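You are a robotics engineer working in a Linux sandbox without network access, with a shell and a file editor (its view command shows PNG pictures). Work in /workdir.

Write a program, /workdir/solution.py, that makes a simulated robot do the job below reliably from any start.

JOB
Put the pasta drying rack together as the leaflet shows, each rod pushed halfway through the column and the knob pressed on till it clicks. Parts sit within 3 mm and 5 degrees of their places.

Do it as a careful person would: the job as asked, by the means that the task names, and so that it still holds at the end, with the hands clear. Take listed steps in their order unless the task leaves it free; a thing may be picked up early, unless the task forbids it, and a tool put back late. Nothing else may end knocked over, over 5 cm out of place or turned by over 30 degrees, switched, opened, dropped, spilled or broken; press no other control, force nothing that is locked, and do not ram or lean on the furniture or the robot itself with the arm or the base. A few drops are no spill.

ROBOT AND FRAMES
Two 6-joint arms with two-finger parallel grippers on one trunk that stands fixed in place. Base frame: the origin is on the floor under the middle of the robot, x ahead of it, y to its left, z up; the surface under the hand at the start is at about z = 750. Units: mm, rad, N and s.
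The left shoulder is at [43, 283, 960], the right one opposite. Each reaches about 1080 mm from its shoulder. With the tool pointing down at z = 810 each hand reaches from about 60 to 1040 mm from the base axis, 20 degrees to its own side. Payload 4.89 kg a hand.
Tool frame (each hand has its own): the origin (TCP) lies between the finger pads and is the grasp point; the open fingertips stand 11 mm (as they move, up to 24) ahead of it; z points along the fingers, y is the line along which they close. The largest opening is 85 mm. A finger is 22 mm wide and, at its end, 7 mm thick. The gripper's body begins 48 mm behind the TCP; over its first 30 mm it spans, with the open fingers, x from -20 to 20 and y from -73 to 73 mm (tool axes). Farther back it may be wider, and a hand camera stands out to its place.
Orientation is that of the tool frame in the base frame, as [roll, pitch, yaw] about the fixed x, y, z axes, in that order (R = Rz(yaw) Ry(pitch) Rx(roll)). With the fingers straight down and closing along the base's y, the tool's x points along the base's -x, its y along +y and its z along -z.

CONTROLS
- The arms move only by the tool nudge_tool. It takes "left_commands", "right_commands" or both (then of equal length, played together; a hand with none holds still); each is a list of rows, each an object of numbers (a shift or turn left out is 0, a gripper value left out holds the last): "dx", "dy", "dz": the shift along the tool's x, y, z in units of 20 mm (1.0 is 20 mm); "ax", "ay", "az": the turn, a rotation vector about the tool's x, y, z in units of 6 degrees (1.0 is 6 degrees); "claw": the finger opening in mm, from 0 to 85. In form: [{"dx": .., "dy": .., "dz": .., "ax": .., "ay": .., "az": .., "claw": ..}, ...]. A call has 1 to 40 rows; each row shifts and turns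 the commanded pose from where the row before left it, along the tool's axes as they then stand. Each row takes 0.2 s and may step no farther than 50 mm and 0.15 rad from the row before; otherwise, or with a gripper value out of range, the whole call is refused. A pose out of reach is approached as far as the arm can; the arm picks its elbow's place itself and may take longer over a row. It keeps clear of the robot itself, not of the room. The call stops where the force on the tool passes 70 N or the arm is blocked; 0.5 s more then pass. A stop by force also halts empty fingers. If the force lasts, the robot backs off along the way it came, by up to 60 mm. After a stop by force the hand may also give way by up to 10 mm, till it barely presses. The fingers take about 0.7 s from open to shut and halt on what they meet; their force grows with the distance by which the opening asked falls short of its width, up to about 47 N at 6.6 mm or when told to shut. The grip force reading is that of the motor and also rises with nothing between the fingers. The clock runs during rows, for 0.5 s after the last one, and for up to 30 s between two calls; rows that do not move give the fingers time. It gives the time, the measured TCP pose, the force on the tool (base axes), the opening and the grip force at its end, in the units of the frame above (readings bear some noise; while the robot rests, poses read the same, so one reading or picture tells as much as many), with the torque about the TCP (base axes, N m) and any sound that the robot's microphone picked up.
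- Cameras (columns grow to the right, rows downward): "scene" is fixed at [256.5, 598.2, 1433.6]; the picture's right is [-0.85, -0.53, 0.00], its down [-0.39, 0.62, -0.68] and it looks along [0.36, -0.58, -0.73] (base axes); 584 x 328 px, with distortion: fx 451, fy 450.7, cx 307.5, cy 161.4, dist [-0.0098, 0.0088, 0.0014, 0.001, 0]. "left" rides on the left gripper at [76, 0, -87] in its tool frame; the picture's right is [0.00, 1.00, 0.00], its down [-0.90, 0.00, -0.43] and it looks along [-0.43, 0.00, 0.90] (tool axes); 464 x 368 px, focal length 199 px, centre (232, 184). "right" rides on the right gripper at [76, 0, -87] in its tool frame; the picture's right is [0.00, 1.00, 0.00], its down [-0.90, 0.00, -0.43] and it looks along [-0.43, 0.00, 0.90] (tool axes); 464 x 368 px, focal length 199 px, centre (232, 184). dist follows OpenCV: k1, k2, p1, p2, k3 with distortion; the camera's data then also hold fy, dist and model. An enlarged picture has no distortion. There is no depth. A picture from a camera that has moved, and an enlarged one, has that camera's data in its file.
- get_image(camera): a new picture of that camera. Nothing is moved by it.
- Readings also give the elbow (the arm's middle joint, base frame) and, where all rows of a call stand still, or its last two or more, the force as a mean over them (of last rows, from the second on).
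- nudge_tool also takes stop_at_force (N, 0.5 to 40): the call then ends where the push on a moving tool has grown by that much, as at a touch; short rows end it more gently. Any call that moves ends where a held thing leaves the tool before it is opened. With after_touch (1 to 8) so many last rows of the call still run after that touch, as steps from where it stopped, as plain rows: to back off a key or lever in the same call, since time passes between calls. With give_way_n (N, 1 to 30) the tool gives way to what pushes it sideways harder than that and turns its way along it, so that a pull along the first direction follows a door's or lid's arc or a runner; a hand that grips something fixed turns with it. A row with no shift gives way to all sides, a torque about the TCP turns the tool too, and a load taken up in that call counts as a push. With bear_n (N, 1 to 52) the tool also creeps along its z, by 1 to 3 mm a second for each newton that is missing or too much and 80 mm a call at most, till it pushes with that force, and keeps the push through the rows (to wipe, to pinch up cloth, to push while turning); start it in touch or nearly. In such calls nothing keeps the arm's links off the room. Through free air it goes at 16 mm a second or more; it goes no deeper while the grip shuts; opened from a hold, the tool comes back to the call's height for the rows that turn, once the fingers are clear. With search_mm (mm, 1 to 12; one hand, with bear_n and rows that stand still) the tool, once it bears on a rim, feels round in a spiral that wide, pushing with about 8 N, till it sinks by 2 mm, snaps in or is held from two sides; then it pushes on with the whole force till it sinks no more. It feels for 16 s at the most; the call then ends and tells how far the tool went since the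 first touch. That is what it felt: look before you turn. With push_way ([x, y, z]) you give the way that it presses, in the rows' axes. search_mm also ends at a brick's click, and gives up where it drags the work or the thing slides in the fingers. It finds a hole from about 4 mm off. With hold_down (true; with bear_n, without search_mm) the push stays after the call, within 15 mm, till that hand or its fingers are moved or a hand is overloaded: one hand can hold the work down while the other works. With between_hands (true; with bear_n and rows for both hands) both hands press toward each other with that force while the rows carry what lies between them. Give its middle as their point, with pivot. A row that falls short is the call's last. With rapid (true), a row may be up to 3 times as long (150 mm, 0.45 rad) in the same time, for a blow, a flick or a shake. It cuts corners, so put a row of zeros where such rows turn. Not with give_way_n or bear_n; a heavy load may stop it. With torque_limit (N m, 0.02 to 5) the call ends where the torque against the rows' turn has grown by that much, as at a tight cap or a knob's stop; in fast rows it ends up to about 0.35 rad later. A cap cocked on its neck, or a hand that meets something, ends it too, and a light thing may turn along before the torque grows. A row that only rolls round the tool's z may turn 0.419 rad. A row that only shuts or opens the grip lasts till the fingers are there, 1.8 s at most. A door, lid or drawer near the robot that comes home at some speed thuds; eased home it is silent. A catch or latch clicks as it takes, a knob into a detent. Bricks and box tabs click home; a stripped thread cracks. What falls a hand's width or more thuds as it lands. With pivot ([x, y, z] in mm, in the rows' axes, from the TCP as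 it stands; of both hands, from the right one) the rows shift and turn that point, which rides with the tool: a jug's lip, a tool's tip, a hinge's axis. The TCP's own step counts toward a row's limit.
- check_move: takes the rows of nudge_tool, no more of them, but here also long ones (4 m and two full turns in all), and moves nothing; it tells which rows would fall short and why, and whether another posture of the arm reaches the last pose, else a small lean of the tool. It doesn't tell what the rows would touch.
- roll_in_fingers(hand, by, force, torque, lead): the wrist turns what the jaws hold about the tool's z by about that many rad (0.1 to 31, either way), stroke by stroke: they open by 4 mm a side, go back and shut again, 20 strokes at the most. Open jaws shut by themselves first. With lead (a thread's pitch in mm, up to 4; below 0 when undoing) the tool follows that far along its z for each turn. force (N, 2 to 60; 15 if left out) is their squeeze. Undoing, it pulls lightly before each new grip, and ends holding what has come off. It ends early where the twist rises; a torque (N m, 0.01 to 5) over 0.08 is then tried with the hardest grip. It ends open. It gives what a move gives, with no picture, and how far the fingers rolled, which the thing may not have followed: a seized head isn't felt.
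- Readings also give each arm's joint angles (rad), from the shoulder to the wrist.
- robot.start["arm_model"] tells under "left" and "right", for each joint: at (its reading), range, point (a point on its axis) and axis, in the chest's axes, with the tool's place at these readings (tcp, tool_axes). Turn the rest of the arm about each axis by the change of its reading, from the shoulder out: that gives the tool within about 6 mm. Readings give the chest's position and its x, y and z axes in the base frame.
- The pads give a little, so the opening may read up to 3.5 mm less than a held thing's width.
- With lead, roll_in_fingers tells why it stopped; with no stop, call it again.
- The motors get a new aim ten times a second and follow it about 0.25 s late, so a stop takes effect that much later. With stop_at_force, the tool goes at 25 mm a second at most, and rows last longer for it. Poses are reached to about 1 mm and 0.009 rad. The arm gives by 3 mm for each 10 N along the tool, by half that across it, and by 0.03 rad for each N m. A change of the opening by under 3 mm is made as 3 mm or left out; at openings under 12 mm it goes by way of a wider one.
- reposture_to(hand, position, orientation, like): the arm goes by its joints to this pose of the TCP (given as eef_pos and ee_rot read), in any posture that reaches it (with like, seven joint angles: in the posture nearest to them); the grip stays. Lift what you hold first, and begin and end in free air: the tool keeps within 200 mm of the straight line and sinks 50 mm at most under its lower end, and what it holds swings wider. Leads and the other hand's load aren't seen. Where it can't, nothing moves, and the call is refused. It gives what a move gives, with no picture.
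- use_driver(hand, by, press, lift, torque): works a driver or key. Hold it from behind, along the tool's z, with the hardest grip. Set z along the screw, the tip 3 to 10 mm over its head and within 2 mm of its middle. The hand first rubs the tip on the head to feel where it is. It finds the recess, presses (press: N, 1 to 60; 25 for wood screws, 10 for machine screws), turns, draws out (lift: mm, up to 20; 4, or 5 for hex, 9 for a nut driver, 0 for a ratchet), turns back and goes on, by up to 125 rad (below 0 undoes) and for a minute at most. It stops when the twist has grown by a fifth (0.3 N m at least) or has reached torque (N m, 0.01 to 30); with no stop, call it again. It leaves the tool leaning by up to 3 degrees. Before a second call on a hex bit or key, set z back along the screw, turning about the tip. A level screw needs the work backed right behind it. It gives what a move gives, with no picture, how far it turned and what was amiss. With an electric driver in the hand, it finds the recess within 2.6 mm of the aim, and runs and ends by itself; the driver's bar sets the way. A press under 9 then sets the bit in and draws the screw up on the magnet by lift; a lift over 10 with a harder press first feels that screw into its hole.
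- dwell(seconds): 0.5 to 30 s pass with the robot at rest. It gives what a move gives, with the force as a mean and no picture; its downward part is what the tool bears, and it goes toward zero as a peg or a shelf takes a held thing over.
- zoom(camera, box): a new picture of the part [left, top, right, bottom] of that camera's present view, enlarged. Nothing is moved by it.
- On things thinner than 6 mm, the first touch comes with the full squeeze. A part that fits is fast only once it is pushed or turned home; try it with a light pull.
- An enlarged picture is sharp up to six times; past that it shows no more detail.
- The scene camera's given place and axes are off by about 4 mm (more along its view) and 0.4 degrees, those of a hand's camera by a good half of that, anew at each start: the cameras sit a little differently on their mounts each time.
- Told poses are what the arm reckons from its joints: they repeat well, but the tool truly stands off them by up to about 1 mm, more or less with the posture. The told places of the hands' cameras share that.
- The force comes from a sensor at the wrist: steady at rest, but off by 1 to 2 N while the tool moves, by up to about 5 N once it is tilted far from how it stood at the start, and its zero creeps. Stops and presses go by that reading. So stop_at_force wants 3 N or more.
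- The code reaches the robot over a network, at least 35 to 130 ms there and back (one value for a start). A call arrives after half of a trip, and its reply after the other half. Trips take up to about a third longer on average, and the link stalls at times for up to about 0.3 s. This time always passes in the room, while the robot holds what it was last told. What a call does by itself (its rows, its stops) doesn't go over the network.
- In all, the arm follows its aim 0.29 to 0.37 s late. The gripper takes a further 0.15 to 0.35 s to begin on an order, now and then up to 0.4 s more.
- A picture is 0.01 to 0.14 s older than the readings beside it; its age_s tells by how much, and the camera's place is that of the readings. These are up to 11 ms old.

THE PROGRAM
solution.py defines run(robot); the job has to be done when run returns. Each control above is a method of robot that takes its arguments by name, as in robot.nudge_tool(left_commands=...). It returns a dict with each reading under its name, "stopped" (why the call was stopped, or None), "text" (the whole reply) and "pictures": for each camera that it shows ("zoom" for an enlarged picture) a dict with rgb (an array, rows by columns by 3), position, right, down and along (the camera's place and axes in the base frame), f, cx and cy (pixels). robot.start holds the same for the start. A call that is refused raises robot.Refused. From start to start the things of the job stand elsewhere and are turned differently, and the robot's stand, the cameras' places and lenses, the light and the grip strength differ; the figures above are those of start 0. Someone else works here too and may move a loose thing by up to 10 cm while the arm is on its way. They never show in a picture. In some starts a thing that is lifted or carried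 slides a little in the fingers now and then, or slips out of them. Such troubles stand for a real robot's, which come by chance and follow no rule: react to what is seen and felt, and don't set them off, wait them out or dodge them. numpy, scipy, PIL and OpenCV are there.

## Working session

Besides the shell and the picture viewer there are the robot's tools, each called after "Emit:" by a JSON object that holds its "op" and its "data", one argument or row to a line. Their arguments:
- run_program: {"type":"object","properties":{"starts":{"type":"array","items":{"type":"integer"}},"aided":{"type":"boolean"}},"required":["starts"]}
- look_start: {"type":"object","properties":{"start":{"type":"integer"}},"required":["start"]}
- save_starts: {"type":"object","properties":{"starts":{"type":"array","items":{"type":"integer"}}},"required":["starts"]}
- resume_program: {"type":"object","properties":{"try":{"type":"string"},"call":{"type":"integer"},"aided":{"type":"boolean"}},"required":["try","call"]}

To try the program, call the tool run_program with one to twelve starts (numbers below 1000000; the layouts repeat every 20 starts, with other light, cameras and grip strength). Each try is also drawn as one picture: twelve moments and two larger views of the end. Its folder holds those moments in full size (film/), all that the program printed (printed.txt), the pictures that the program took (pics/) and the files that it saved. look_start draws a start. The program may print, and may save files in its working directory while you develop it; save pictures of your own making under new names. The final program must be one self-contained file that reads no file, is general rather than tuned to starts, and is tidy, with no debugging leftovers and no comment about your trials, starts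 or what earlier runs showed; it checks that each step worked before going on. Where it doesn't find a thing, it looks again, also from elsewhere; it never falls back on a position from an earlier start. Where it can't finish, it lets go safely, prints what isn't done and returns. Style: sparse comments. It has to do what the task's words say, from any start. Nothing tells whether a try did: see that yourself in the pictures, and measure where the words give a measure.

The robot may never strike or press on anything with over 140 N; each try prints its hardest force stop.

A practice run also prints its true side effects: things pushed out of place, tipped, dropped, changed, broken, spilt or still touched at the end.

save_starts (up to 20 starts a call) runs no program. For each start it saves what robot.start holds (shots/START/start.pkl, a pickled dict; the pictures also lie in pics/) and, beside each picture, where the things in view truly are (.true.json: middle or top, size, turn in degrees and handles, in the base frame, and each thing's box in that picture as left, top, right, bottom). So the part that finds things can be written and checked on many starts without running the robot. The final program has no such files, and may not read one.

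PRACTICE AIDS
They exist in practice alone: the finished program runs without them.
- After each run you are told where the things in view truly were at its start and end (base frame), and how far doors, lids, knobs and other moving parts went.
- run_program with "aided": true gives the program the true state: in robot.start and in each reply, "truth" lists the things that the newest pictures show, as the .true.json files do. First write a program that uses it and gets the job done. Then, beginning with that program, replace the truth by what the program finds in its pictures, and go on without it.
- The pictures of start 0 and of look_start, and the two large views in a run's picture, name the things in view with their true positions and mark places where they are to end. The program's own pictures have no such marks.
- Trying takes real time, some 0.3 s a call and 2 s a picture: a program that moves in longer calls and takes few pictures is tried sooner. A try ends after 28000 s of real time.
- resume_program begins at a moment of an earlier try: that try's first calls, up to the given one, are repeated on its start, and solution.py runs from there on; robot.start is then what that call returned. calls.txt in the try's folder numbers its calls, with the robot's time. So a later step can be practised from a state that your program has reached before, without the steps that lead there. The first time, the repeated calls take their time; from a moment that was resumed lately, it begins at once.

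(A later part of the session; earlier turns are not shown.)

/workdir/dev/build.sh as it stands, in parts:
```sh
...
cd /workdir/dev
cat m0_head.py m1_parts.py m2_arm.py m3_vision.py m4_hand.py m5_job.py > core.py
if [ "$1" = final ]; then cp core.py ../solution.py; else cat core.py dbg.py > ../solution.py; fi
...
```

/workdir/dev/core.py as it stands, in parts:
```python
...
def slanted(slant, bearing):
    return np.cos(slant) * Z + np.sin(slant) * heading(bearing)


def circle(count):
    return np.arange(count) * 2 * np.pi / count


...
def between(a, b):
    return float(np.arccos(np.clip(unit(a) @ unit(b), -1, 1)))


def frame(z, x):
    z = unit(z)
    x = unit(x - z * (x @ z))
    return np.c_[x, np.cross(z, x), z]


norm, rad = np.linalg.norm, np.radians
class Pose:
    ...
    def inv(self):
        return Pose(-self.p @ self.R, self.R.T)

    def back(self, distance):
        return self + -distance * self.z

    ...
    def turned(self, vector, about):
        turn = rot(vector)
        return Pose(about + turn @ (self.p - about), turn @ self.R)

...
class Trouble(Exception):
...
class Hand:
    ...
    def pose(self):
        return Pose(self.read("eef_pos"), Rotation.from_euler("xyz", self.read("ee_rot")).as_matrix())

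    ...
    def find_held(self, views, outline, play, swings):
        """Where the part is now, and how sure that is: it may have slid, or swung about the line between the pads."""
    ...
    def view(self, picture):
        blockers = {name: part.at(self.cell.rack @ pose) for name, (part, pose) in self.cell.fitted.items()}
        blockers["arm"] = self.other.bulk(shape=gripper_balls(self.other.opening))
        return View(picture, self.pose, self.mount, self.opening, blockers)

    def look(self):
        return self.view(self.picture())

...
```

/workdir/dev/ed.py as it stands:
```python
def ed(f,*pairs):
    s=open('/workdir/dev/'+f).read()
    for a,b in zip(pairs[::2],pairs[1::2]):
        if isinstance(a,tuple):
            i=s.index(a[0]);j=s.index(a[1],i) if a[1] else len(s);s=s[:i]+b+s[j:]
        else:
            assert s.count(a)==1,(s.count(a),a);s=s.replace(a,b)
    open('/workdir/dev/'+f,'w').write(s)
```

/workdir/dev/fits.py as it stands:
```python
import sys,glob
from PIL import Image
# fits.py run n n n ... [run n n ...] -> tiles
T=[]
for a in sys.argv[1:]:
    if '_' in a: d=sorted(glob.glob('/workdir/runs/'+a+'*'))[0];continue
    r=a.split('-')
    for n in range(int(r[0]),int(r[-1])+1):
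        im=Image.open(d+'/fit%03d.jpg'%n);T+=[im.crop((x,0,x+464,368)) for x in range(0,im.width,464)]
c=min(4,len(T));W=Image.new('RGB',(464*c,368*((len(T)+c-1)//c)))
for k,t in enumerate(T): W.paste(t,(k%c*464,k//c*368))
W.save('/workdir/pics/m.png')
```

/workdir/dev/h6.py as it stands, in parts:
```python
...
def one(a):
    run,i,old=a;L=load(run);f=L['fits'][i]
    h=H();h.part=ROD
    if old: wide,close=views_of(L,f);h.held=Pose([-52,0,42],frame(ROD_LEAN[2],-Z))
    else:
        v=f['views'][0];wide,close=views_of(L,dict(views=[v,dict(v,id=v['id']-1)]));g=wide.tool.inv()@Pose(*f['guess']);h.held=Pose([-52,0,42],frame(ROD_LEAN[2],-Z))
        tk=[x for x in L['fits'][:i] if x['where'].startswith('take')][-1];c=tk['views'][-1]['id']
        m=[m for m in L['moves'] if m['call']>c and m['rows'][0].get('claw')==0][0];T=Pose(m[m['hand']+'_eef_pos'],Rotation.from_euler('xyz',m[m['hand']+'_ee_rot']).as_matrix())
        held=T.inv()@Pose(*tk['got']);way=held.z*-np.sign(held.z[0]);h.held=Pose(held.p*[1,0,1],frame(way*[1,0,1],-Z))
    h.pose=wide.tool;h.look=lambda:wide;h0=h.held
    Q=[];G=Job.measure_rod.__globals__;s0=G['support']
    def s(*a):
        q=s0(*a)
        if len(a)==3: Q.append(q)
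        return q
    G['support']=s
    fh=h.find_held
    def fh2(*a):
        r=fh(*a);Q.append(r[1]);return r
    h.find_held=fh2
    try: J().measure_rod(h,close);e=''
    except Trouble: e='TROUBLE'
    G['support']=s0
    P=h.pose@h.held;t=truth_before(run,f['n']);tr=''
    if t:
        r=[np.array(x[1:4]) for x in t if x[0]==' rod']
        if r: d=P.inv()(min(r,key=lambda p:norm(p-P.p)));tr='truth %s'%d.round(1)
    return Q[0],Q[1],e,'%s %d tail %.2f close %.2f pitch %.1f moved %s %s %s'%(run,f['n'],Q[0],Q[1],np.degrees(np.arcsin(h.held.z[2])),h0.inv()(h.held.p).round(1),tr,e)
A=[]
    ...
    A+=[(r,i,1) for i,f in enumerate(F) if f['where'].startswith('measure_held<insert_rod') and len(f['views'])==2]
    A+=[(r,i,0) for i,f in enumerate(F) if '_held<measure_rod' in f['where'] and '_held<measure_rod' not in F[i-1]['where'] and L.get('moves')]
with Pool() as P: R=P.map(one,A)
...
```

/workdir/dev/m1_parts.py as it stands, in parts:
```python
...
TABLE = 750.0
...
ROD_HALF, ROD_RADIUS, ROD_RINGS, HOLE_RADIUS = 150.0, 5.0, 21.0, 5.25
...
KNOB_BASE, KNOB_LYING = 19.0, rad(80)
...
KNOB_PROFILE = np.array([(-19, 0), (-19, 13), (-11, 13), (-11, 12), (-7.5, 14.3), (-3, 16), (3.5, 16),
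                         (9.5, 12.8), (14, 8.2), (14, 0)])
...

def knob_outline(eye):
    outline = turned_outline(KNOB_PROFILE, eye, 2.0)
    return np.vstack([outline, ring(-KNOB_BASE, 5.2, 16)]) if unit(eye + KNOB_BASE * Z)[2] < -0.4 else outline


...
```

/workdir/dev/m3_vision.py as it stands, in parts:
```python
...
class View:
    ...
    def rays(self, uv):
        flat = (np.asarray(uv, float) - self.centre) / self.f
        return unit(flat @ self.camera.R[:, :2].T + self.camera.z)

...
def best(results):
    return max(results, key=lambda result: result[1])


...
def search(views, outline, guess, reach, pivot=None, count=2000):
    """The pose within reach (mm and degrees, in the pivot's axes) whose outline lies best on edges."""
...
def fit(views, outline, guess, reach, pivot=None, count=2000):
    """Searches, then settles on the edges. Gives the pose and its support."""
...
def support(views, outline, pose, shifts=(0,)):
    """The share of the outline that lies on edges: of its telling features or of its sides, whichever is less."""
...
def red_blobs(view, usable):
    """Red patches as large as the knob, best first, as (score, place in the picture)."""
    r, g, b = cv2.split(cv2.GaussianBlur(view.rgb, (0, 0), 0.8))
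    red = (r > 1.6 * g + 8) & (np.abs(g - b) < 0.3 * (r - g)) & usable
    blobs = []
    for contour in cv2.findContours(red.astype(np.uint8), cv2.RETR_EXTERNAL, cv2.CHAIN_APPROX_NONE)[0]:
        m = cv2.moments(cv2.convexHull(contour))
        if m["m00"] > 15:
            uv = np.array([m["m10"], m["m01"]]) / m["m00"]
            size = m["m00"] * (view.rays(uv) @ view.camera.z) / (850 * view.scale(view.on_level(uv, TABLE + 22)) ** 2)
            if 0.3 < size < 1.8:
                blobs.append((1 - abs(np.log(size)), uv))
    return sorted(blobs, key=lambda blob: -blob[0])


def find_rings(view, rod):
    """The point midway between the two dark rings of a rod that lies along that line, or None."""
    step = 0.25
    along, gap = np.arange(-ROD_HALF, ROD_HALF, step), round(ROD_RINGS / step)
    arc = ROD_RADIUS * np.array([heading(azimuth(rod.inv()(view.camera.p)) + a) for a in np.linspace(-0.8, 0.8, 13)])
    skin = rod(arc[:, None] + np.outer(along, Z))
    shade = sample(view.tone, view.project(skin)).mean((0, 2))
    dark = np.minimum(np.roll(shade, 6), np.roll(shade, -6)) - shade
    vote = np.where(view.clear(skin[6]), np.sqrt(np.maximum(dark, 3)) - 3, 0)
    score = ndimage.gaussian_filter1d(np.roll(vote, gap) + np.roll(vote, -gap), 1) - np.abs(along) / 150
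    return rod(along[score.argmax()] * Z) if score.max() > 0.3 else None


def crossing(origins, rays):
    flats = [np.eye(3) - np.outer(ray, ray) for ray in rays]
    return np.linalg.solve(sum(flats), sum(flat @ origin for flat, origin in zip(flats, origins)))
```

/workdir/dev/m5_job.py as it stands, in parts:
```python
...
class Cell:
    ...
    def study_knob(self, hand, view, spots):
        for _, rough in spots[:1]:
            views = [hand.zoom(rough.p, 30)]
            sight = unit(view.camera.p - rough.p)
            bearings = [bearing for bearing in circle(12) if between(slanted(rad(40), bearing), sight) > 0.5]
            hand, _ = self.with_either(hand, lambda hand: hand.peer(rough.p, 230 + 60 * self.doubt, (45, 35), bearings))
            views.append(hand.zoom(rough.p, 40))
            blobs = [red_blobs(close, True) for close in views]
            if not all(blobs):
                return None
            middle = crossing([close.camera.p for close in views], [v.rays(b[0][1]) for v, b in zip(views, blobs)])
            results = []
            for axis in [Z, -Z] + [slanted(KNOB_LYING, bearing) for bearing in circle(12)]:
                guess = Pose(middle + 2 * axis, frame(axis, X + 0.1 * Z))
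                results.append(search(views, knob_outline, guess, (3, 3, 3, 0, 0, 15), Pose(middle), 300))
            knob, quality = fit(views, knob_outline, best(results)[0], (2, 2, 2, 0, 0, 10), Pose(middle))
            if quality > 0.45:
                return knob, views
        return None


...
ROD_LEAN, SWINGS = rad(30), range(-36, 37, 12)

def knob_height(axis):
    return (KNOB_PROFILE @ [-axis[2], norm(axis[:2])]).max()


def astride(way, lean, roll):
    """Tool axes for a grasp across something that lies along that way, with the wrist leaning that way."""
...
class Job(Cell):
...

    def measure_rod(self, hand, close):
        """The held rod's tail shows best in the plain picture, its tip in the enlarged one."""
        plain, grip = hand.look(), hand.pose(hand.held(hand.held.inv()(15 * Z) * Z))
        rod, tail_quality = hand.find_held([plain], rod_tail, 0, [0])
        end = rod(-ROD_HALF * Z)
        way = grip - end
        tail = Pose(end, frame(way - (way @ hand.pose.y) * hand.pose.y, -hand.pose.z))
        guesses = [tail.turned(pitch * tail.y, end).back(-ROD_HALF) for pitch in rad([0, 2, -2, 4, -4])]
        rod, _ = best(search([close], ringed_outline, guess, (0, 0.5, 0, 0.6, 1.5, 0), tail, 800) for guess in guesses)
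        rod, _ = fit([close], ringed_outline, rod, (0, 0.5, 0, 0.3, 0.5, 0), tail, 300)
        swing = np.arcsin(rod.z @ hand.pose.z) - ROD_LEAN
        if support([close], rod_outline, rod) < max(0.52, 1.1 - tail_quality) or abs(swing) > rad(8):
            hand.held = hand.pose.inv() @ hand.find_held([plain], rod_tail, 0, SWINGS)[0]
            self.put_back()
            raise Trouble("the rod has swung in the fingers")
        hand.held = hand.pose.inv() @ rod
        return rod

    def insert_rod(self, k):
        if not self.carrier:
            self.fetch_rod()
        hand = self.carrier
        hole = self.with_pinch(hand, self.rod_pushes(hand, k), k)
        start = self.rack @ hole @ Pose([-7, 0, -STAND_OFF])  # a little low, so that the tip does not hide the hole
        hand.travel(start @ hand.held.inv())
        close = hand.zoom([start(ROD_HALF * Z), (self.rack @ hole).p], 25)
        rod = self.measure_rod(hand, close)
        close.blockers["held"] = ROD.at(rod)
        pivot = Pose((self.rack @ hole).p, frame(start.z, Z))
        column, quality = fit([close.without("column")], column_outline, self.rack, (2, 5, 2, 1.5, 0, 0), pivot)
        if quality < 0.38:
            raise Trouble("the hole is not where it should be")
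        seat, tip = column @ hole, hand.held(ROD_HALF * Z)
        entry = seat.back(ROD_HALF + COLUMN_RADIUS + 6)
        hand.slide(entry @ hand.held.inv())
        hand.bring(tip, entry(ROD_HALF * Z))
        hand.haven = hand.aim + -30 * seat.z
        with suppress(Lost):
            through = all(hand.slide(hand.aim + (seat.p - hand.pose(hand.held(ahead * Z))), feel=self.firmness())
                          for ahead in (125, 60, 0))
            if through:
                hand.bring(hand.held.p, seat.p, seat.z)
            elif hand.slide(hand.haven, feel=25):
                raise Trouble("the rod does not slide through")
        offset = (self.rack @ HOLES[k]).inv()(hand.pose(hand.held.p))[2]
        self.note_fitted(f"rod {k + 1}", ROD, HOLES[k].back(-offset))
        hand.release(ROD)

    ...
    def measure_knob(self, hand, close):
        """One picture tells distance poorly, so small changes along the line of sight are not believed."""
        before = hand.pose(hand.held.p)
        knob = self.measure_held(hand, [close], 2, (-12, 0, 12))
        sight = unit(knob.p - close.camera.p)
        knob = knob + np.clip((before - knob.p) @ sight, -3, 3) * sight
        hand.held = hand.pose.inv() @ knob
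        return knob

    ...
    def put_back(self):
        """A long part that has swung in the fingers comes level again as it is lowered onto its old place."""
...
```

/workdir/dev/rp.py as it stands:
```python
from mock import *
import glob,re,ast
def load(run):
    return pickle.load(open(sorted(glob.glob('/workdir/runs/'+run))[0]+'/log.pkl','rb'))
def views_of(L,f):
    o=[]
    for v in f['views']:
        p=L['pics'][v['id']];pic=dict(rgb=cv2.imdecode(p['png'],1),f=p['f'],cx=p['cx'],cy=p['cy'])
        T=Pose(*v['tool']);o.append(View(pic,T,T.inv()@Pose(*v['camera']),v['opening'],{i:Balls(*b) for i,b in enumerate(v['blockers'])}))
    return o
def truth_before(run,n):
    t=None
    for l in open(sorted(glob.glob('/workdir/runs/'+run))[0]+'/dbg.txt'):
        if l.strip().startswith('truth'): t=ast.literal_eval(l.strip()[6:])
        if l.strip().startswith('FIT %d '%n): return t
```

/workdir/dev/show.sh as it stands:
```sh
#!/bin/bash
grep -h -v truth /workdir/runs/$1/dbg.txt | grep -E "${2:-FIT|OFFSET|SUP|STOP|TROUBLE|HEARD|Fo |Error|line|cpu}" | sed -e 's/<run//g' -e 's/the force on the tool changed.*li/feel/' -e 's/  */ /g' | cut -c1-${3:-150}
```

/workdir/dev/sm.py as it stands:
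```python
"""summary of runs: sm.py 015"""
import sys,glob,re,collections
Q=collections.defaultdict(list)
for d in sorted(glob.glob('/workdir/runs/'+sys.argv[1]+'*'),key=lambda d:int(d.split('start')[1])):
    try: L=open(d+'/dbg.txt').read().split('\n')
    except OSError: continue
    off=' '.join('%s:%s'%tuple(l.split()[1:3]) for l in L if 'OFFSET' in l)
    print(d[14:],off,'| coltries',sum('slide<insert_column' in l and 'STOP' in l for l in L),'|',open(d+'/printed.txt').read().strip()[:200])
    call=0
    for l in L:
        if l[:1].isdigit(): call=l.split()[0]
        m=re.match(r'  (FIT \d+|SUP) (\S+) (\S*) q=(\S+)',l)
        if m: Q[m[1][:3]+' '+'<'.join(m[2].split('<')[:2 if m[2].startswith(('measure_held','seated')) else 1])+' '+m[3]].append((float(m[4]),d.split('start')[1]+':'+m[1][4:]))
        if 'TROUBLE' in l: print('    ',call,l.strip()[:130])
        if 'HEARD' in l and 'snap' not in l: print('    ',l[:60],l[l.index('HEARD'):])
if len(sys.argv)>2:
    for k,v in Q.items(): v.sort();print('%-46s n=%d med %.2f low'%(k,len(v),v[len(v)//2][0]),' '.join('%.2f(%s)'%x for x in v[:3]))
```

```bash
cd /workdir/dev; mkdir -p bak22; cp m[0-5]_*.py bak22/; python3 sm.py 022 q | cut -c1-210; grep -h cpu ../runs/022_*/dbg.txt | tr '\n' ';'; grep -c snap ../runs/022_*/dbg.txt | tr '\n' ' '
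```

```text
022_start60 1:-0.0 2:0.1 3:0.3 4:0.0 5:-0.8 6:-0.8 | coltries 1 | 
022_start61 1:1.2 2:-0.9 3:-2.1 3:-0.3 4:-0.0 5:0.7 6:-0.2 | coltries 1 | 
022_start62 1:0.7 2:0.5 3:-1.1 4:-0.2 5:-0.3 6:-1.2 | coltries 0 | 
022_start63 1:3.4 1:1.1 2:0.1 3:-1.6 3:-0.4 4:-0.4 5:0.1 6:-1.1 | coltries 1 | 
022_start64 1:2.5 1:0.6 2:0.2 3:-0.3 4:0.4 5:-1.0 6:-1.3 | coltries 1 | 
022_start65 1:2.0 1:0.3 2:1.4 3:1.5 3:-0.3 4:0.6 5:-0.5 6:-0.6 | coltries 1 | 
022_start66 1:2.0 1:0.5 2:0.7 3:0.2 4:-1.0 5:-2.0 5:0.3 6:-3.0 6:-0.2 | coltries 2 | 
     245 t=547 L travel<mount_knob<fit_knob n=27 [597.3, 273.4, 1 HEARD thud
     245 TROUBLE ('the knob has slipped out of the fingers',) check_grip<travel<mount_knob
022_start67 1:0.5 2:1.5 2:0.4 3:0.0 4:0.5 5:-0.7 6:-0.8 | coltries 1 | 
     266 TROUBLE ('the knob is not where it was',) take<mount_knob<fit_knob
     295 TROUBLE ('the knob does not go over the peg',) mount_knob<fit_knob<attempt
022_start68 1:1.3 2:2.7 2:0.5 3:2.5 3:0.2 4:0.4 5:-0.6 6:-0.5 | coltries 1 | 
     158 TROUBLE ('the rod has swung in the fingers',) measure_rod<insert_rod<thread_rod
022_start69 1:-0.9 2:-2.4 2:0.1 3:-2.0 3:0.1 4:-2.3 4:0.1 5:-1.4 6:-1.2 | coltries 1 | 
022_start70 1:2.0 1:-0.3 2:-0.0 3:-0.5 4:-2.5 4:-0.3 5:-0.9 6:-0.9 | coltries 1 | 
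022_start71 1:1.2 2:0.7 3:-1.0 4:-2.3 4:-0.3 5:-2.1 5:-0.0 6:-1.7 6:0.3 | coltries 0 | 
FIT calibrate gripper                          n=24 med 0.92 low 0.88(70:2) 0.89(71:2) 0.90(60:1)
FIT study_foot foot                            n=13 med 1.00 low 0.88(61:3) 0.97(67:106) 1.00(60:3)
FIT study_column shaft                         n=24 med 0.68 low 0.47(63:4) 0.47(64:5) 0.51(61:4)
FIT study_column column                        n=24 med 0.73 low 0.23(60:7) 0.23(61:6) 0.23(64:7)
FIT take column                                n=24 med 0.91 low 0.49(62:9) 0.61(62:8) 0.68(70:9)
FIT find_held column                           n=96 med 0.35 low 0.09(62:11) 0.09(65:12) 0.10(68:16)
FIT insert_column foot                         n=12 med 0.99 low 0.88(61:18) 0.93(68:18) 0.98(71:18)
FIT seated<inspect column                      n=12 med 0.87 low 0.57(63:19) 0.71(70:19) 0.82(64:19)
FIT study_knob knob                            n=31 med 0.98 low 0.47(67:98) 0.56(67:34) 0.56(67:95)
FIT study_rod rod                              n=73 med 0.99 low 0.62(63:58) 0.66(63:45) 0.70(61:40)
FIT take rod                                   n=146 med 0.93 low 0.55(71:23) 0.57(60:51) 0.57(66:23)
FIT steady column                              n=22 med 0.75 low 0.60(61:65) 0.61(68:72) 0.62(67:69)
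FIT find_held                                  n=154 med 0.86 low 0.22(66:65) 0.30(61:25) 0.35(61:26)
FIT measure_rod ringed                         n=73 med 0.90 low 0.41(67:41) 0.48(69:48) 0.52(63:51)
SUP measure_rod rod                            n=73 med 1.00 low 0.47(68:) 0.59(61:) 0.65(63:)
FIT insert_rod column                          n=72 med 0.88 low 0.68(63:85) 0.68(67:83) 0.71(61:47)
FIT rod_offset column                          n=92 med 0.80 low 0.46(61:80) 0.49(62:65) 0.49(63:76)
FIT rod_offset r                               n=92 med 0.92 low 0.72(70:79) 0.77(63:44) 0.78(70:89)
FIT take knob                                  n=38 med 0.97 low 0.00(67:97) 0.37(67:96) 0.47(67:99)
FIT find_held knob                             n=68 med 0.85 low 0.61(67:101) 0.72(63:94) 0.73(70:24)
FIT mount_knob column                          n=13 med 0.67 low 0.54(67:105) 0.57(64:86) 0.61(70:97)
FIT seated<inspect knob                        n=12 med 0.91 low 0.81(62:84) 0.84(63:96) 0.86(65:90)
FIT check_rods spokes                          n=12 med 0.76 low 0.52(66:104) 0.58(63:97) 0.59(71:95)
FIT check_rods rod                             n=72 med 0.78 low 0.52(70:100) 0.52(70:104) 0.55(69:95)
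SUP study_rod r                                n=5 med 0.74 low 0.63(63:) 0.66(63:) 0.74(63:)
FIT settle_height rod                          n=5 med 0.72 low 0.69(63:46) 0.69(63:59) 0.72(63:35)
FIT shift_rod r                                n=20 med 0.96 low 0.74(63:55) 0.84(64:31) 0.88(63:31)
cpu 46 calls 215 pics 62;cpu 49 calls 253 pics 67;cpu 45 calls 214 pics 62;cpu 52 calls 276 pics 72;cpu 47 calls 235 pics 64;cpu 46 calls 248 pics 66;cpu 57 calls 297 pics 78;cpu 61 calls 334 pics 86;cpu 53 calls 276 pics 73;cpu 48 calls 259 pics 68;cpu 51 calls 276 pics 72;cpu 48 calls 269 pics 69;../runs/022_start60/dbg.txt:1 ../runs/022_start61/dbg.txt:1 ../runs/022_start62/dbg.txt:1 ../runs/022_start63/dbg.txt:1 ../runs/022_start64/dbg.txt:1 ../runs/022_start65/dbg.txt:1 ../runs/022_start66/dbg.txt:1 ../runs/022_start67/dbg.txt:1 ../runs/022_start68/dbg.txt:1 ../runs/022_start69/dbg.txt:1 ../runs/022_start70/dbg.txt:1 ../runs/022_start71/dbg.txt:1 
```

View /workdir/runs/022_start67/film.png

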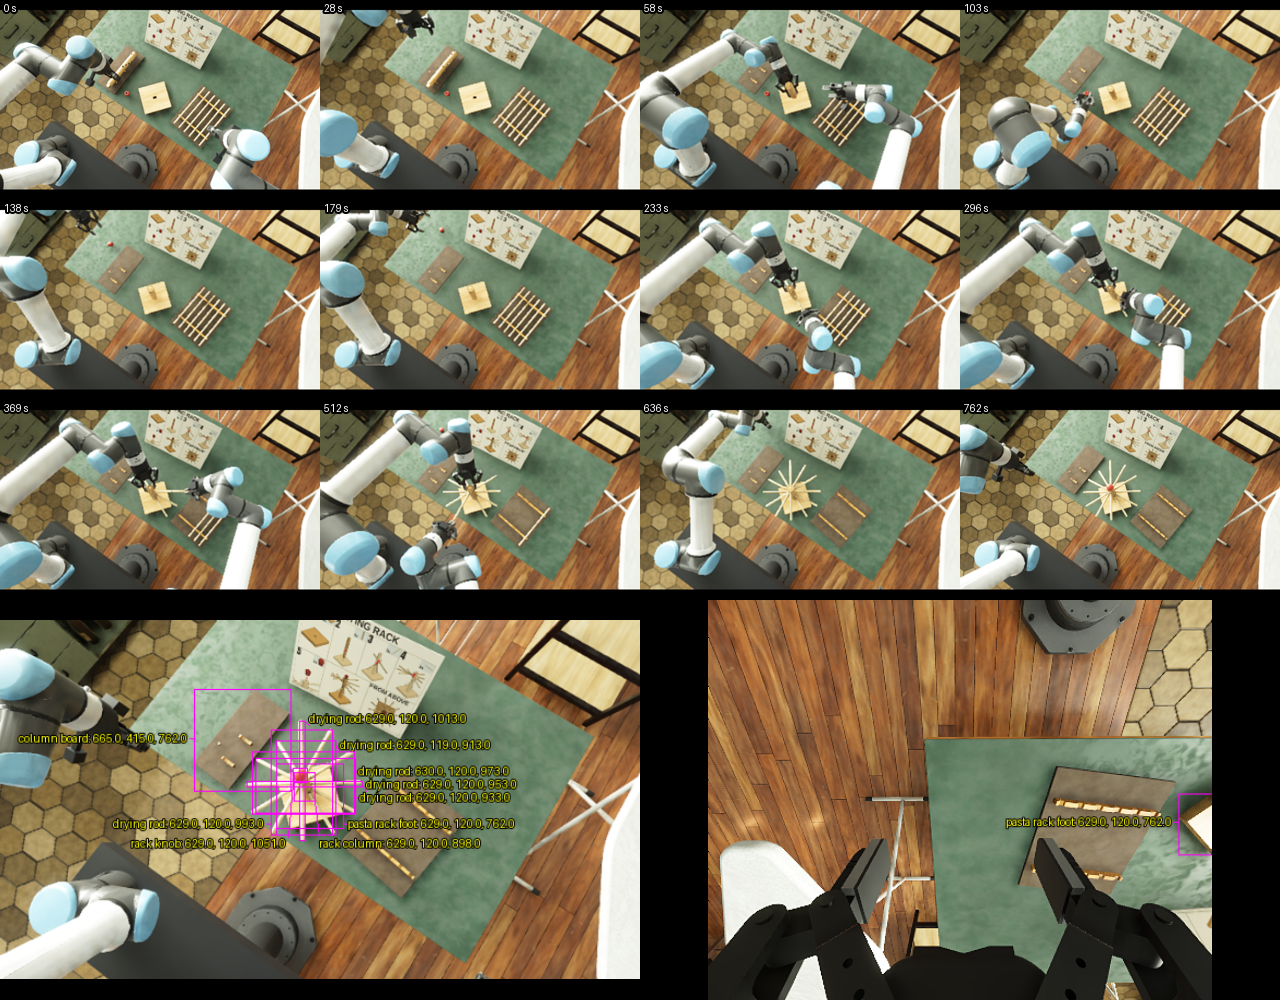

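```bash
cd /workdir/dev; ./show.sh 022_start67 'knob|TROUBLE' 165 | sed -n '/FIT 95/,$p' | grep -v 'slide<take\|claw<' | head -42; ./show.sh 022_start68 'FIT|SUP|TROUBLE' 165 | grep -B13 swung; python3 fits.py 022_start67 34 95 98 99 101 105
```

```text
 FIT 95 study_knob<locate<ready_knob knob q=0.56 d [-0.1 0.1 -0. -0. 0. 0.2] at [889.1 570.8 761.1] z [0.0, 0.0, 1.0]
 FIT 96 take<mount_knob<fit_knob knob q=0.37 d [-0. -0. 0.2 0. 0. -0. ] at [889.1 570.8 761.3] z [-0.0, 0.0, 1.0]
 FIT 97 take<mount_knob<fit_knob knob q=0.00 d [-0. 0. 0. 0. -0. -0.] at [889.1 570.8 761.3] z [-0.0, 0.0, 1.0]
 TROUBLE ('the knob is not where it was',) take<mount_knob<fit_knob
 SPOT 270 knob [(0.04, 942, 553, 0)]
272 t=623 L travel<peer<study_knob n=19 [875.0, 567.3, 918.2] F [-0.5, -0.6, 0.2] w 85.2 
 FIT 98 study_knob<locate<ready_knob knob q=0.47 d [-0.4 -0.5 0.4 0. 0. 0.5] at [944.3 557.9 760.1] z [0.0, -0.0, 1.0]
 FIT 99 take<mount_knob<fit_knob knob q=0.47 d [ 0.2 0.3 -0.6 0. 0. 0. ] at [944.6 558.1 759.5] z [0.0, -0.0, 1.0]
 FIT 100 take<mount_knob<fit_knob knob q=0.50 d [ 0.1 -0.1 -0.2 0. 0. 0. ] at [944.7 558.1 759.3] z [0.0, -0.0, 1.0]
281 t=647 L travel<mount_knob<fit_knob n=34 [619.5, 106.0, 1099.6] F [0.2, 0.3, -0.1] w 31.2 
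 FIT 101 find_held<measure_held<measure_knob knob q=0.61 d [-0.2 -0.4 0.4 -0.5 -1.4 0.2] at [ 615.7 102.7 1082.8] z [0.006, 0.028, 1.0]
 FIT 102 find_held<measure_held<measure_knob knob q=0.82 d [ 0.1 0. -0.5 -0.4 2.7 0.1] at [ 616.8 102.7 1091.6] z [-0.014, -0.005, 1.0]
 FIT 103 find_held<measure_held<measure_knob knob q=0.86 d [ 0.3 -0.1 -0.8 -0.4 0.1 0.2] at [ 616.1 102. 1091.2] z [-0.061, -0.056, 0.997]
 FIT 104 find_held<measure_held<measure_knob knob q=0.82 d [ 0.7 -0.1 -0.8 -1. -1.8 0.5] at [ 616.1 102. 1091.2] z [-0.07, -0.077, 0.995]
 FIT 105 mount_knob<fit_knob<attempt column q=0.54 d [ 0.4 -0.3 -0.6 -0. -0. -0. ] at [629.2 120.4 773.4] z [0.0, -0.0, 1.0]
283 t=649 L slide<mount_knob<fit_knob n=5 [634.5, 125.6, 1077.0] F [0.2, 0.4, 0.1] w 31.2 
284 t=650 L slide<bring<mount_knob n=3 [635.6, 126.1, 1075.7] F [0.2, 0.1, 0.6] w 31.2 
285 t=651 L slide<bring<mount_knob n=3 [634.8, 126.6, 1075.9] F [0.3, 0.2, 0.4] w 31.2 
286 t=654 L slide<mount_knob<fit_knob n=16 [635.0, 126.7, 1067.5] F [0.1, 0.6, 0.8] w 31.2 STOP stopped in row 10 (left hand): the force on the tool changed by as mu
287 t=656 L slide<press_home<mount_knob n=4 [634.9, 126.6, 1067.5] F [0.3, 0.6, 6.5] w 31.2 
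288 t=657 L slide<press_home<mount_knob n=4 [635.2, 126.8, 1067.5] F [-0.1, 0.6, 13.3] w 31.2 
289 t=658 L slide<press_home<mount_knob n=4 [635.5, 126.7, 1067.5] F [-0.5, 0.5, 19.8] w 31.2 
290 t=660 L slide<press_home<mount_knob n=4 [635.2, 127.2, 1063.6] F [0.9, 1.0, 16.7] w 31.2 
291 t=661 L slide<press_home<mount_knob n=4 [635.7, 127.3, 1061.7] F [0.9, 1.5, 20.0] w 31.2 
292 t=663 L slide<press_home<mount_knob n=4 [635.5, 127.9, 1061.8] F [1.1, 1.7, 26.4] w 31.2 
293 t=664 L slide<press_home<mount_knob n=4 [636.1, 127.9, 1061.5] F [1.1, 2.6, 32.6] w 31.2 
294 t=666 L slide<press_home<mount_knob n=4 [636.5, 128.0, 1060.1] F [1.7, 2.9, 34.7] w 31.2 
295 t=668 L slide<press_home<mount_knob n=8 [634.0, 127.0, 1068.1] F [0.6, 0.2, -0.4] w 31.2 
 TROUBLE ('the knob does not go over the peg',) mount_knob<fit_knob<attempt
297 t=677 L travel<set_down<rest_knob n=25 [831.2, 248.1, 834.6] F [0.0, 0.3, 0.3] w 31.2 
298 t=680 L slide<set_down<rest_knob n=10 [830.2, 248.6, 794.9] F [-0.5, 0.0, 0.1] w 31.2 
299 t=682 L slide<set_down<rest_knob n=9 [830.4, 248.4, 778.2] F [-0.1, 0.4, 0.0] w 31.2 
 SPOT 306 knob [(0.35, 837, 227, 0)]
308 t=701 L travel<peer<study_knob n=15 [837.5, 304.2, 933.7] F [-0.4, 0.2, 0.6] w 85.2 
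 FIT 107 study_knob<locate<ready_knob knob q=0.96 d [-0.3 -0.1 2.4 0. 0. 0.3] at [837.5 230.1 769.2] z [0.0, -0.0, 1.0]
 FIT 108 take<mount_knob<fit_knob knob q=0.97 d [-0.3 -0.1 0.1 -0. -0. -0. ] at [837.6 230.4 769.3] z [0.0, 0.0, 1.0]
 FIT 109 take<mount_knob<fit_knob knob q=0.96 d [ 0.1 0.1 0.2 0. 0. -0. ] at [837.7 230.5 769.5] z [0.0, -0.0, 1.0]
317 t=726 L travel<mount_knob<fit_knob n=40 [646.5, 125.5, 1093.2] F [0.0, -0.4, -0.1] w 31.6 
 FIT 110 find_held<measure_held<measure_knob knob q=0.81 d [-0.5 0. 0.6 0.1 2.3 -0. ] at [ 651.5 126.8 1081.6] z [0.039, 0.012, 0.999]
 FIT 111 find_held<measure_held<measure_knob knob q=0.76 d [-0.2 0.2 -0. 0.2 3.1 -0.1] at [ 650. 126.4 1082.5] z [-0.03, -0.009, 1.0]
 FIT 112 find_held<measure_held<measure_knob knob q=0.80 d [-0.1 0. 0.2 -0.2 0.8 0.1] at [ 651.6 126.8 1081.5] z [0.044, 0.012, 0.999]
 FIT 113 find_held<measure_held<measure_knob knob q=0.79 d [-0.4 -0. 0.6 0.3 -1.8 -0.1] at [ 652.9 127.1 1080.8] z [0.132, 0.031, 0.991]
 FIT 57 take<fetch<fetch_rod rod q=0.95 d [-0.1 -0. 0. 0. -0. 0. ] at [ 742.7 -306.2 774.5] z [0.99, 0.141, -0.0]
 FIT 58 find_held<measure_rod<insert_rod q=0.80 d [-0.1 -0.1 -0.9 -0. -0.1 -0. ] at [541.6 129.4 969. ] z [0.883, -0.47, 0.0]
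 FIT 59 find_held<measure_rod<insert_rod q=0.87 d [ 0. -0.2 -1.6 0. 0.2 0. ] at [544.7 139.4 958.4] z [0.915, -0.396, -0.081]
 FIT 60 measure_rod<insert_rod<thread_rod ringed q=0.69 d [-0. 0.2 -0. 0. 0.1 -0. ] at [540.5 129.4 969.5] z [0.887, -0.461, -0.006]
 SUP measure_rod<insert_rod<thread_rod rod q=0.47
 FIT 61 find_held<measure_rod<insert_rod q=0.80 d [-0.1 -0.1 -0.9 -0. -0.1 -0. ] at [541.6 129.4 969. ] z [0.883, -0.47, 0.0]
 FIT 62 find_held<measure_rod<insert_rod q=0.59 d [ 0. -0.3 0.8 -0. -0.5 -0. ] at [ 517. 101.7 1004.9] z [0.554, -0.735, 0.39]
 FIT 63 find_held<measure_rod<insert_rod q=0.58 d [ 0.1 -0.2 -0.1 -0. 0.4 -0. ] at [ 521.5 103.3 1001.2] z [0.62, -0.709, 0.336]
 FIT 64 find_held<measure_rod<insert_rod q=0.77 d [ 1.1 0.2 -7. 0. 3. 0. ] at [540.6 125.1 973.4] z [0.862, -0.506, 0.042]
 FIT 65 find_held<measure_rod<insert_rod q=0.87 d [ 0. -0.2 -1.6 0. 0.2 0. ] at [544.7 139.4 958.4] z [0.915, -0.396, -0.081]
 FIT 66 find_held<measure_rod<insert_rod q=0.83 d [-0.5 -0. -0.7 0. -0.5 0. ] at [544.8 141.7 956.4] z [0.921, -0.378, -0.1]
 FIT 67 find_held<measure_rod<insert_rod q=0.46 d [-1.1 0.6 2. 0. 0.4 -0. ] at [564.2 138.7 949.5] z [0.932, -0.105, -0.347]
 FIT 68 find_held<measure_rod<insert_rod q=0.62 d [-0.4 0.3 0.1 0. -0.1 0. ] at [561.5 138.8 952. ] z [0.935, -0.12, -0.335]
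 TROUBLE ('the rod has swung in the fingers',) measure_rod<insert_rod<thread_rod
```

View /workdir/pics/m.png

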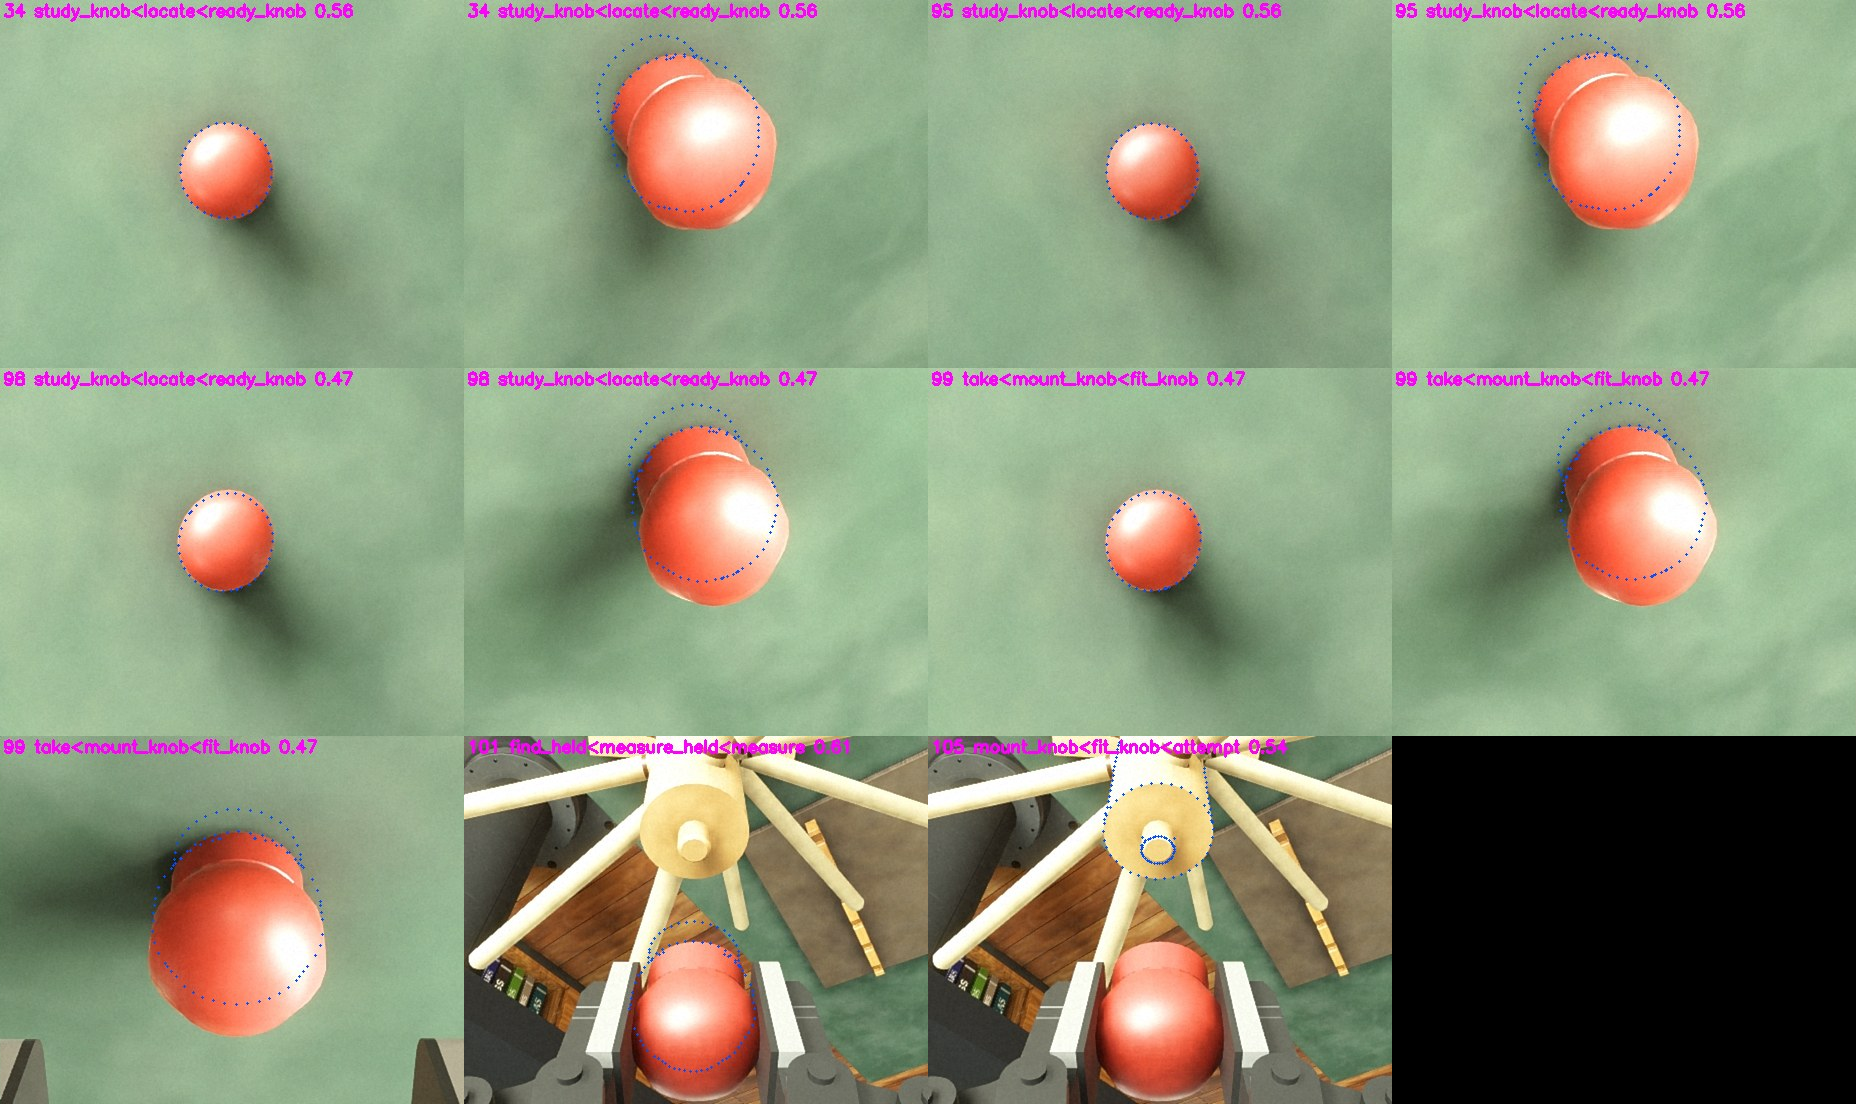

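```bash
cd /workdir/dev; python3 - <<'EOF'
from ed import ed
ed('m3_vision.py','    red = (r > 1.6 * g + 8) & (np.abs(g - b) < 0.3 * (r - g)) & usable','''    glaring = (r > 225) & (r > g + 25) & (np.abs(g - b) < 0.45 * (r - g))
    red = ((r > 1.6 * g + 8) & (np.abs(g - b) < 0.3 * (r - g)) | glaring) & usable''')
ed('m5_job.py',('''            blobs = [red_blobs(close, True) for close in views]''','''            if quality > 0.45:
                return knob, views'''),'''            knob, quality = find_knob(views)
''',
'''def knob_height(axis):
    return (KNOB_PROFILE @ [-axis[2], norm(axis[:2])]).max()


''','',
'''        """One picture tells distance poorly, so small changes along the line of sight are not believed."""''','''        """Between the fingers the knob looks a little farther off than it is."""''',
'@ sight, -3, 3)','@ sight, -3, -1)',
('    def measure_rod(','    def insert_rod('),'''    def measure_rod(self, hand, close):
        """The held rod's tail shows best in the plain picture, its tip in the enlarged one."""
        plain, grip, results = hand.look(), hand.pose(hand.held(hand.held.inv()(15 * Z) * Z)), []
        for swings in ([], [0]):
            rod, tail_quality = hand.find_held([plain], rod_tail, 0, swings)
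            end = rod(-ROD_HALF * Z)
            tail = Pose(end, frame(grip - end - ((grip - end) @ hand.pose.y) * hand.pose.y, -hand.pose.z))
            guesses = [tail.turned(pitch * tail.y, end).back(-ROD_HALF) for pitch in rad([0, 2, -2, 4, -4])]
            rod, _ = best(search([close], ringed_outline, guess, (0, 0.5, 0, 0.6, 1.5, 0), tail, 800) for guess in guesses)
            rod, _ = fit([close], ringed_outline, rod, (0, 0.5, 0, 0.3, 0.5, 0), tail, 300)
            results.append((rod, support([close], rod_outline, rod) - max(0.5, 1.05 - tail_quality) - 0.05 * len(swings)))
        rod, surplus = best(results)
        if surplus < 0 or abs(np.arcsin(rod.z @ hand.pose.z) - ROD_LEAN) > rad(8):
            hand.held = hand.pose.inv() @ hand.find_held([plain], rod_tail, 0, SWINGS)[0]
            self.put_back()
            raise Trouble("the rod has swung in the fingers")
        hand.held = hand.pose.inv() @ rod
        return rod

''')
ed('m1_parts.py','def knob_outline(eye):','''def knob_height(axis):
    return (KNOB_PROFILE @ [-axis[2], norm(axis[:2])]).max()


def knob_outline(eye):''')
ed('m3_vision.py','def find_rings(','''def find_knob(views):
    """The knob's pose and its support, from two close pictures. It may stand, lie or be upside down."""
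    blobs = [red_blobs(view, True) for view in views]
    if not all(blobs):
        return None, 0.0
    middle = crossing([view.camera.p for view in views], [view.rays(blob[0][1]) for view, blob in zip(views, blobs)])
    results = []
    for axis in [Z, -Z] + [slanted(KNOB_LYING, bearing) for bearing in circle(12)]:
        guess = Pose(np.maximum(middle + 2 * axis, [-np.inf, -np.inf, TABLE + knob_height(axis)]), frame(axis, X + 0.1 * Z))
        results.append(search(views, knob_outline, guess, (4, 4, 6, 0, 0, 15), Pose(guess.p), 800))
    knob, _ = best(results)
    return fit(views, knob_outline, knob, (2, 2, 2, 0, 0, 10), Pose(knob.p))


def find_rings(''')
EOF
./build.sh; cat > h9.py <<'EOF'
from rp import *
from multiprocessing import Pool
def one(run):
    try: L=load(run)
    except Exception: return []
    o=[]
    for f in L.get('fits') or []:
        if f['where'].startswith('study_knob') and len(f['views'])==2:
            V=views_of(L,f);P,q=find_knob(V);old=Pose(*f['got']);b=[red_blobs(v,True) for v in V]
            if P is None: o.append((0,'%s %d NONE'%(run,f['n'])));continue
            m=crossing([v.camera.p for v in V],[v.rays(x[0][1]) for v,x in zip(V,b)]);e=norm(m+2*P.z-P.p)
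            o.append((q<.75 or e>3 or norm(P.p-old.p)>1.5 or min(x[0][0] for x in b)<.7,'%s %d q %.2f (was %.2f) z %.1f moved %.1f %.0fdeg blob %s err %.1f'%(run,f['n'],q,f['q'],P.p[2],norm(P.p-old.p),np.degrees(between(P.z,old.z)),[round(float(x[0][0]),2) for x in b],e)))
    return o
with Pool() as P: R=sum(P.map(one,[d.split('/')[-1] for d in sorted(glob.glob('/workdir/runs/0[12]*')) if d.split('/')[-1]>'013']),[])
print(len(R));[print(s) for c,s in R if c or 'NONE' in s]
EOF
timeout 550 python3 h9.py; sed -i "s/return Q\[0\],Q\[1\],e,'%s %d tail %.2f close %.2f pitch/return Q[0],Q[1],e,str(np.round(Q[2:4],2))+' %s %d tail %.2f close %.2f pitch/; s/and '_held<measure_rod' not in F\[i-1\]\['where'\]/and 'measure_rod' not in F[i-1]['where']/" h6.py
```

```text
1937 ../solution.py
105
013_start0 50 q 0.98 (was 0.98) z 777.6 moved 0.0 0deg blob [0.98, 0.84] err 3.0
013_start16 15 q 0.50 (was 0.51) z 766.5 moved 0.1 0deg blob [0.89, 0.98] err 2.0
013_start16 18 q 0.99 (was 0.98) z 769.9 moved 0.0 0deg blob [0.95, 0.95] err 3.2
013_start16 56 q 0.99 (was 0.98) z 769.8 moved 0.0 0deg blob [0.94, 0.95] err 3.5
015_start42 12 q 0.98 (was 0.98) z 776.9 moved 0.1 0deg blob [0.99, 0.87] err 3.3
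015_start47 15 q 0.66 (was 0.66) z 766.6 moved 0.1 0deg blob [0.89, 0.95] err 2.4
015_start47 18 q 0.83 (was 0.82) z 766.5 moved 0.3 0deg blob [0.92, 0.92] err 3.0
015_start50 12 q 0.73 (was 0.73) z 765.6 moved 0.0 0deg blob [0.91, 0.95] err 3.1
015_start59 12 q 0.92 (was 0.93) z 763.6 moved 0.0 0deg blob [0.9, 0.92] err 3.1
015_start59 15 q 0.73 (was 0.72) z 766.8 moved 0.0 0deg blob [0.89, 0.94] err 3.2
015_start59 18 q 0.69 (was 0.70) z 766.7 moved 0.1 0deg blob [0.92, 0.93] err 1.8
015_start59 21 q 0.69 (was 0.69) z 765.4 moved 0.2 0deg blob [0.9, 0.94] err 1.5
015_start59 24 q 0.98 (was 0.97) z 769.0 moved 0.1 0deg blob [0.94, 0.95] err 3.4
015_start59 77 q 0.92 (was 0.91) z 767.7 moved 0.1 0deg blob [0.94, 1.0] err 5.5
015_start59 81 q 0.96 (was 0.95) z 767.5 moved 0.0 0deg blob [0.97, 1.0] err 3.3
017_start2 149 q 0.97 (was 0.98) z 777.4 moved 0.0 0deg blob [0.97, 0.84] err 3.0
017_start2 151 q 0.62 (was 0.62) z 774.2 moved 0.0 0deg blob [0.84, 0.88] err 2.1
017_start7 29 q 0.58 (was 0.58) z 773.9 moved 0.0 0deg blob [0.82, 0.81] err 2.1
017_start7 39 q 0.67 (was 0.67) z 765.5 moved 0.0 0deg blob [0.9, 0.98] err 2.7
020_start6 83 q 0.72 (was 0.73) z 766.5 moved 0.1 0deg blob [0.9, 0.94] err 2.9
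020_start6 95 q 0.74 (was 0.73) z 766.2 moved 0.0 0deg blob [0.89, 0.93] err 2.8
020_start6 107 q 0.73 (was 0.73) z 766.2 moved 0.0 0deg blob [0.9, 0.93] err 2.8
020_start6 119 q 0.72 (was 0.72) z 766.5 moved 0.0 0deg blob [0.89, 0.92] err 2.8
020_start6 125 q 0.65 (was 0.65) z 767.1 moved 0.0 0deg blob [0.9, 0.95] err 2.0
021_start11 104 q 0.67 (was 0.67) z 766.2 moved 0.0 0deg blob [0.73, 0.93] err 4.4
021_start11 118 q 0.96 (was 0.96) z 770.0 moved 0.4 0deg blob [0.8, 0.97] err 5.2
021_start5 25 q 0.99 (was 0.99) z 777.2 moved 0.1 0deg blob [0.99, 0.91] err 3.2
021_start6 83 q 0.62 (was 0.60) z 766.3 moved 0.5 0deg blob [0.89, 0.95] err 2.4
021_start9 25 q 0.99 (was 0.98) z 777.2 moved 0.0 0deg blob [0.99, 0.83] err 3.0
022_start64 79 q 0.98 (was 0.98) z 777.3 moved 0.0 0deg blob [0.98, 0.85] err 3.0
022_start66 88 q 0.69 (was 0.70) z 766.6 moved 0.0 0deg blob [0.89, 0.96] err 2.9
022_start67 27 q 0.69 (was 0.68) z 766.1 moved 0.3 0deg blob [0.95, 0.96] err 2.3
022_start67 34 q 0.98 (was 0.56) z 769.1 moved 6.7 0deg blob [0.85, 0.99] err 2.6
022_start67 95 q 0.99 (was 0.56) z 768.6 moved 7.5 0deg blob [0.89, 0.96] err 3.0
022_start67 98 q 0.96 (was 0.47) z 769.1 moved 9.1 0deg blob [0.84, 0.91] err 5.3
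022_start67 107 q 0.96 (was 0.96) z 769.3 moved 0.2 0deg blob [0.89, 0.96] err 3.2
022_start69 85 q 0.99 (was 0.99) z 777.1 moved 0.0 0deg blob [0.95, 0.84] err 3.1
022_start70 20 q 0.72 (was 0.72) z 766.0 moved 0.0 0deg blob [0.94, 0.99] err 3.2
022_start70 27 q 0.97 (was 0.98) z 769.8 moved 0.1 0deg blob [0.91, 0.99] err 3.1
```

```bash
cd /workdir/dev; timeout 570 python3 h6.py '0[12][234567]_' | cut -c1-150
```

```text
multiprocessing.pool.RemoteTraceback: 
"""
Traceback (most recent call last):
  File "/workdir/dev/h6.py", line 13, in one
    if old: wide,close=views_of(L,f);h.held=Pose([-52,0,42],frame(ROD_LEAN[2],-Z))
                                                                  ~~~~~~~~^^^
IndexError: invalid index to scalar variable.
"""

The above exception was the direct cause of the following exception:

Traceback (most recent call last):
  File "/workdir/dev/h6.py", line 46, in <module>
    with Pool() as P: R=P.map(one,A)
                        ~~~~~^^^^^^^
IndexError: invalid index to scalar variable.
```

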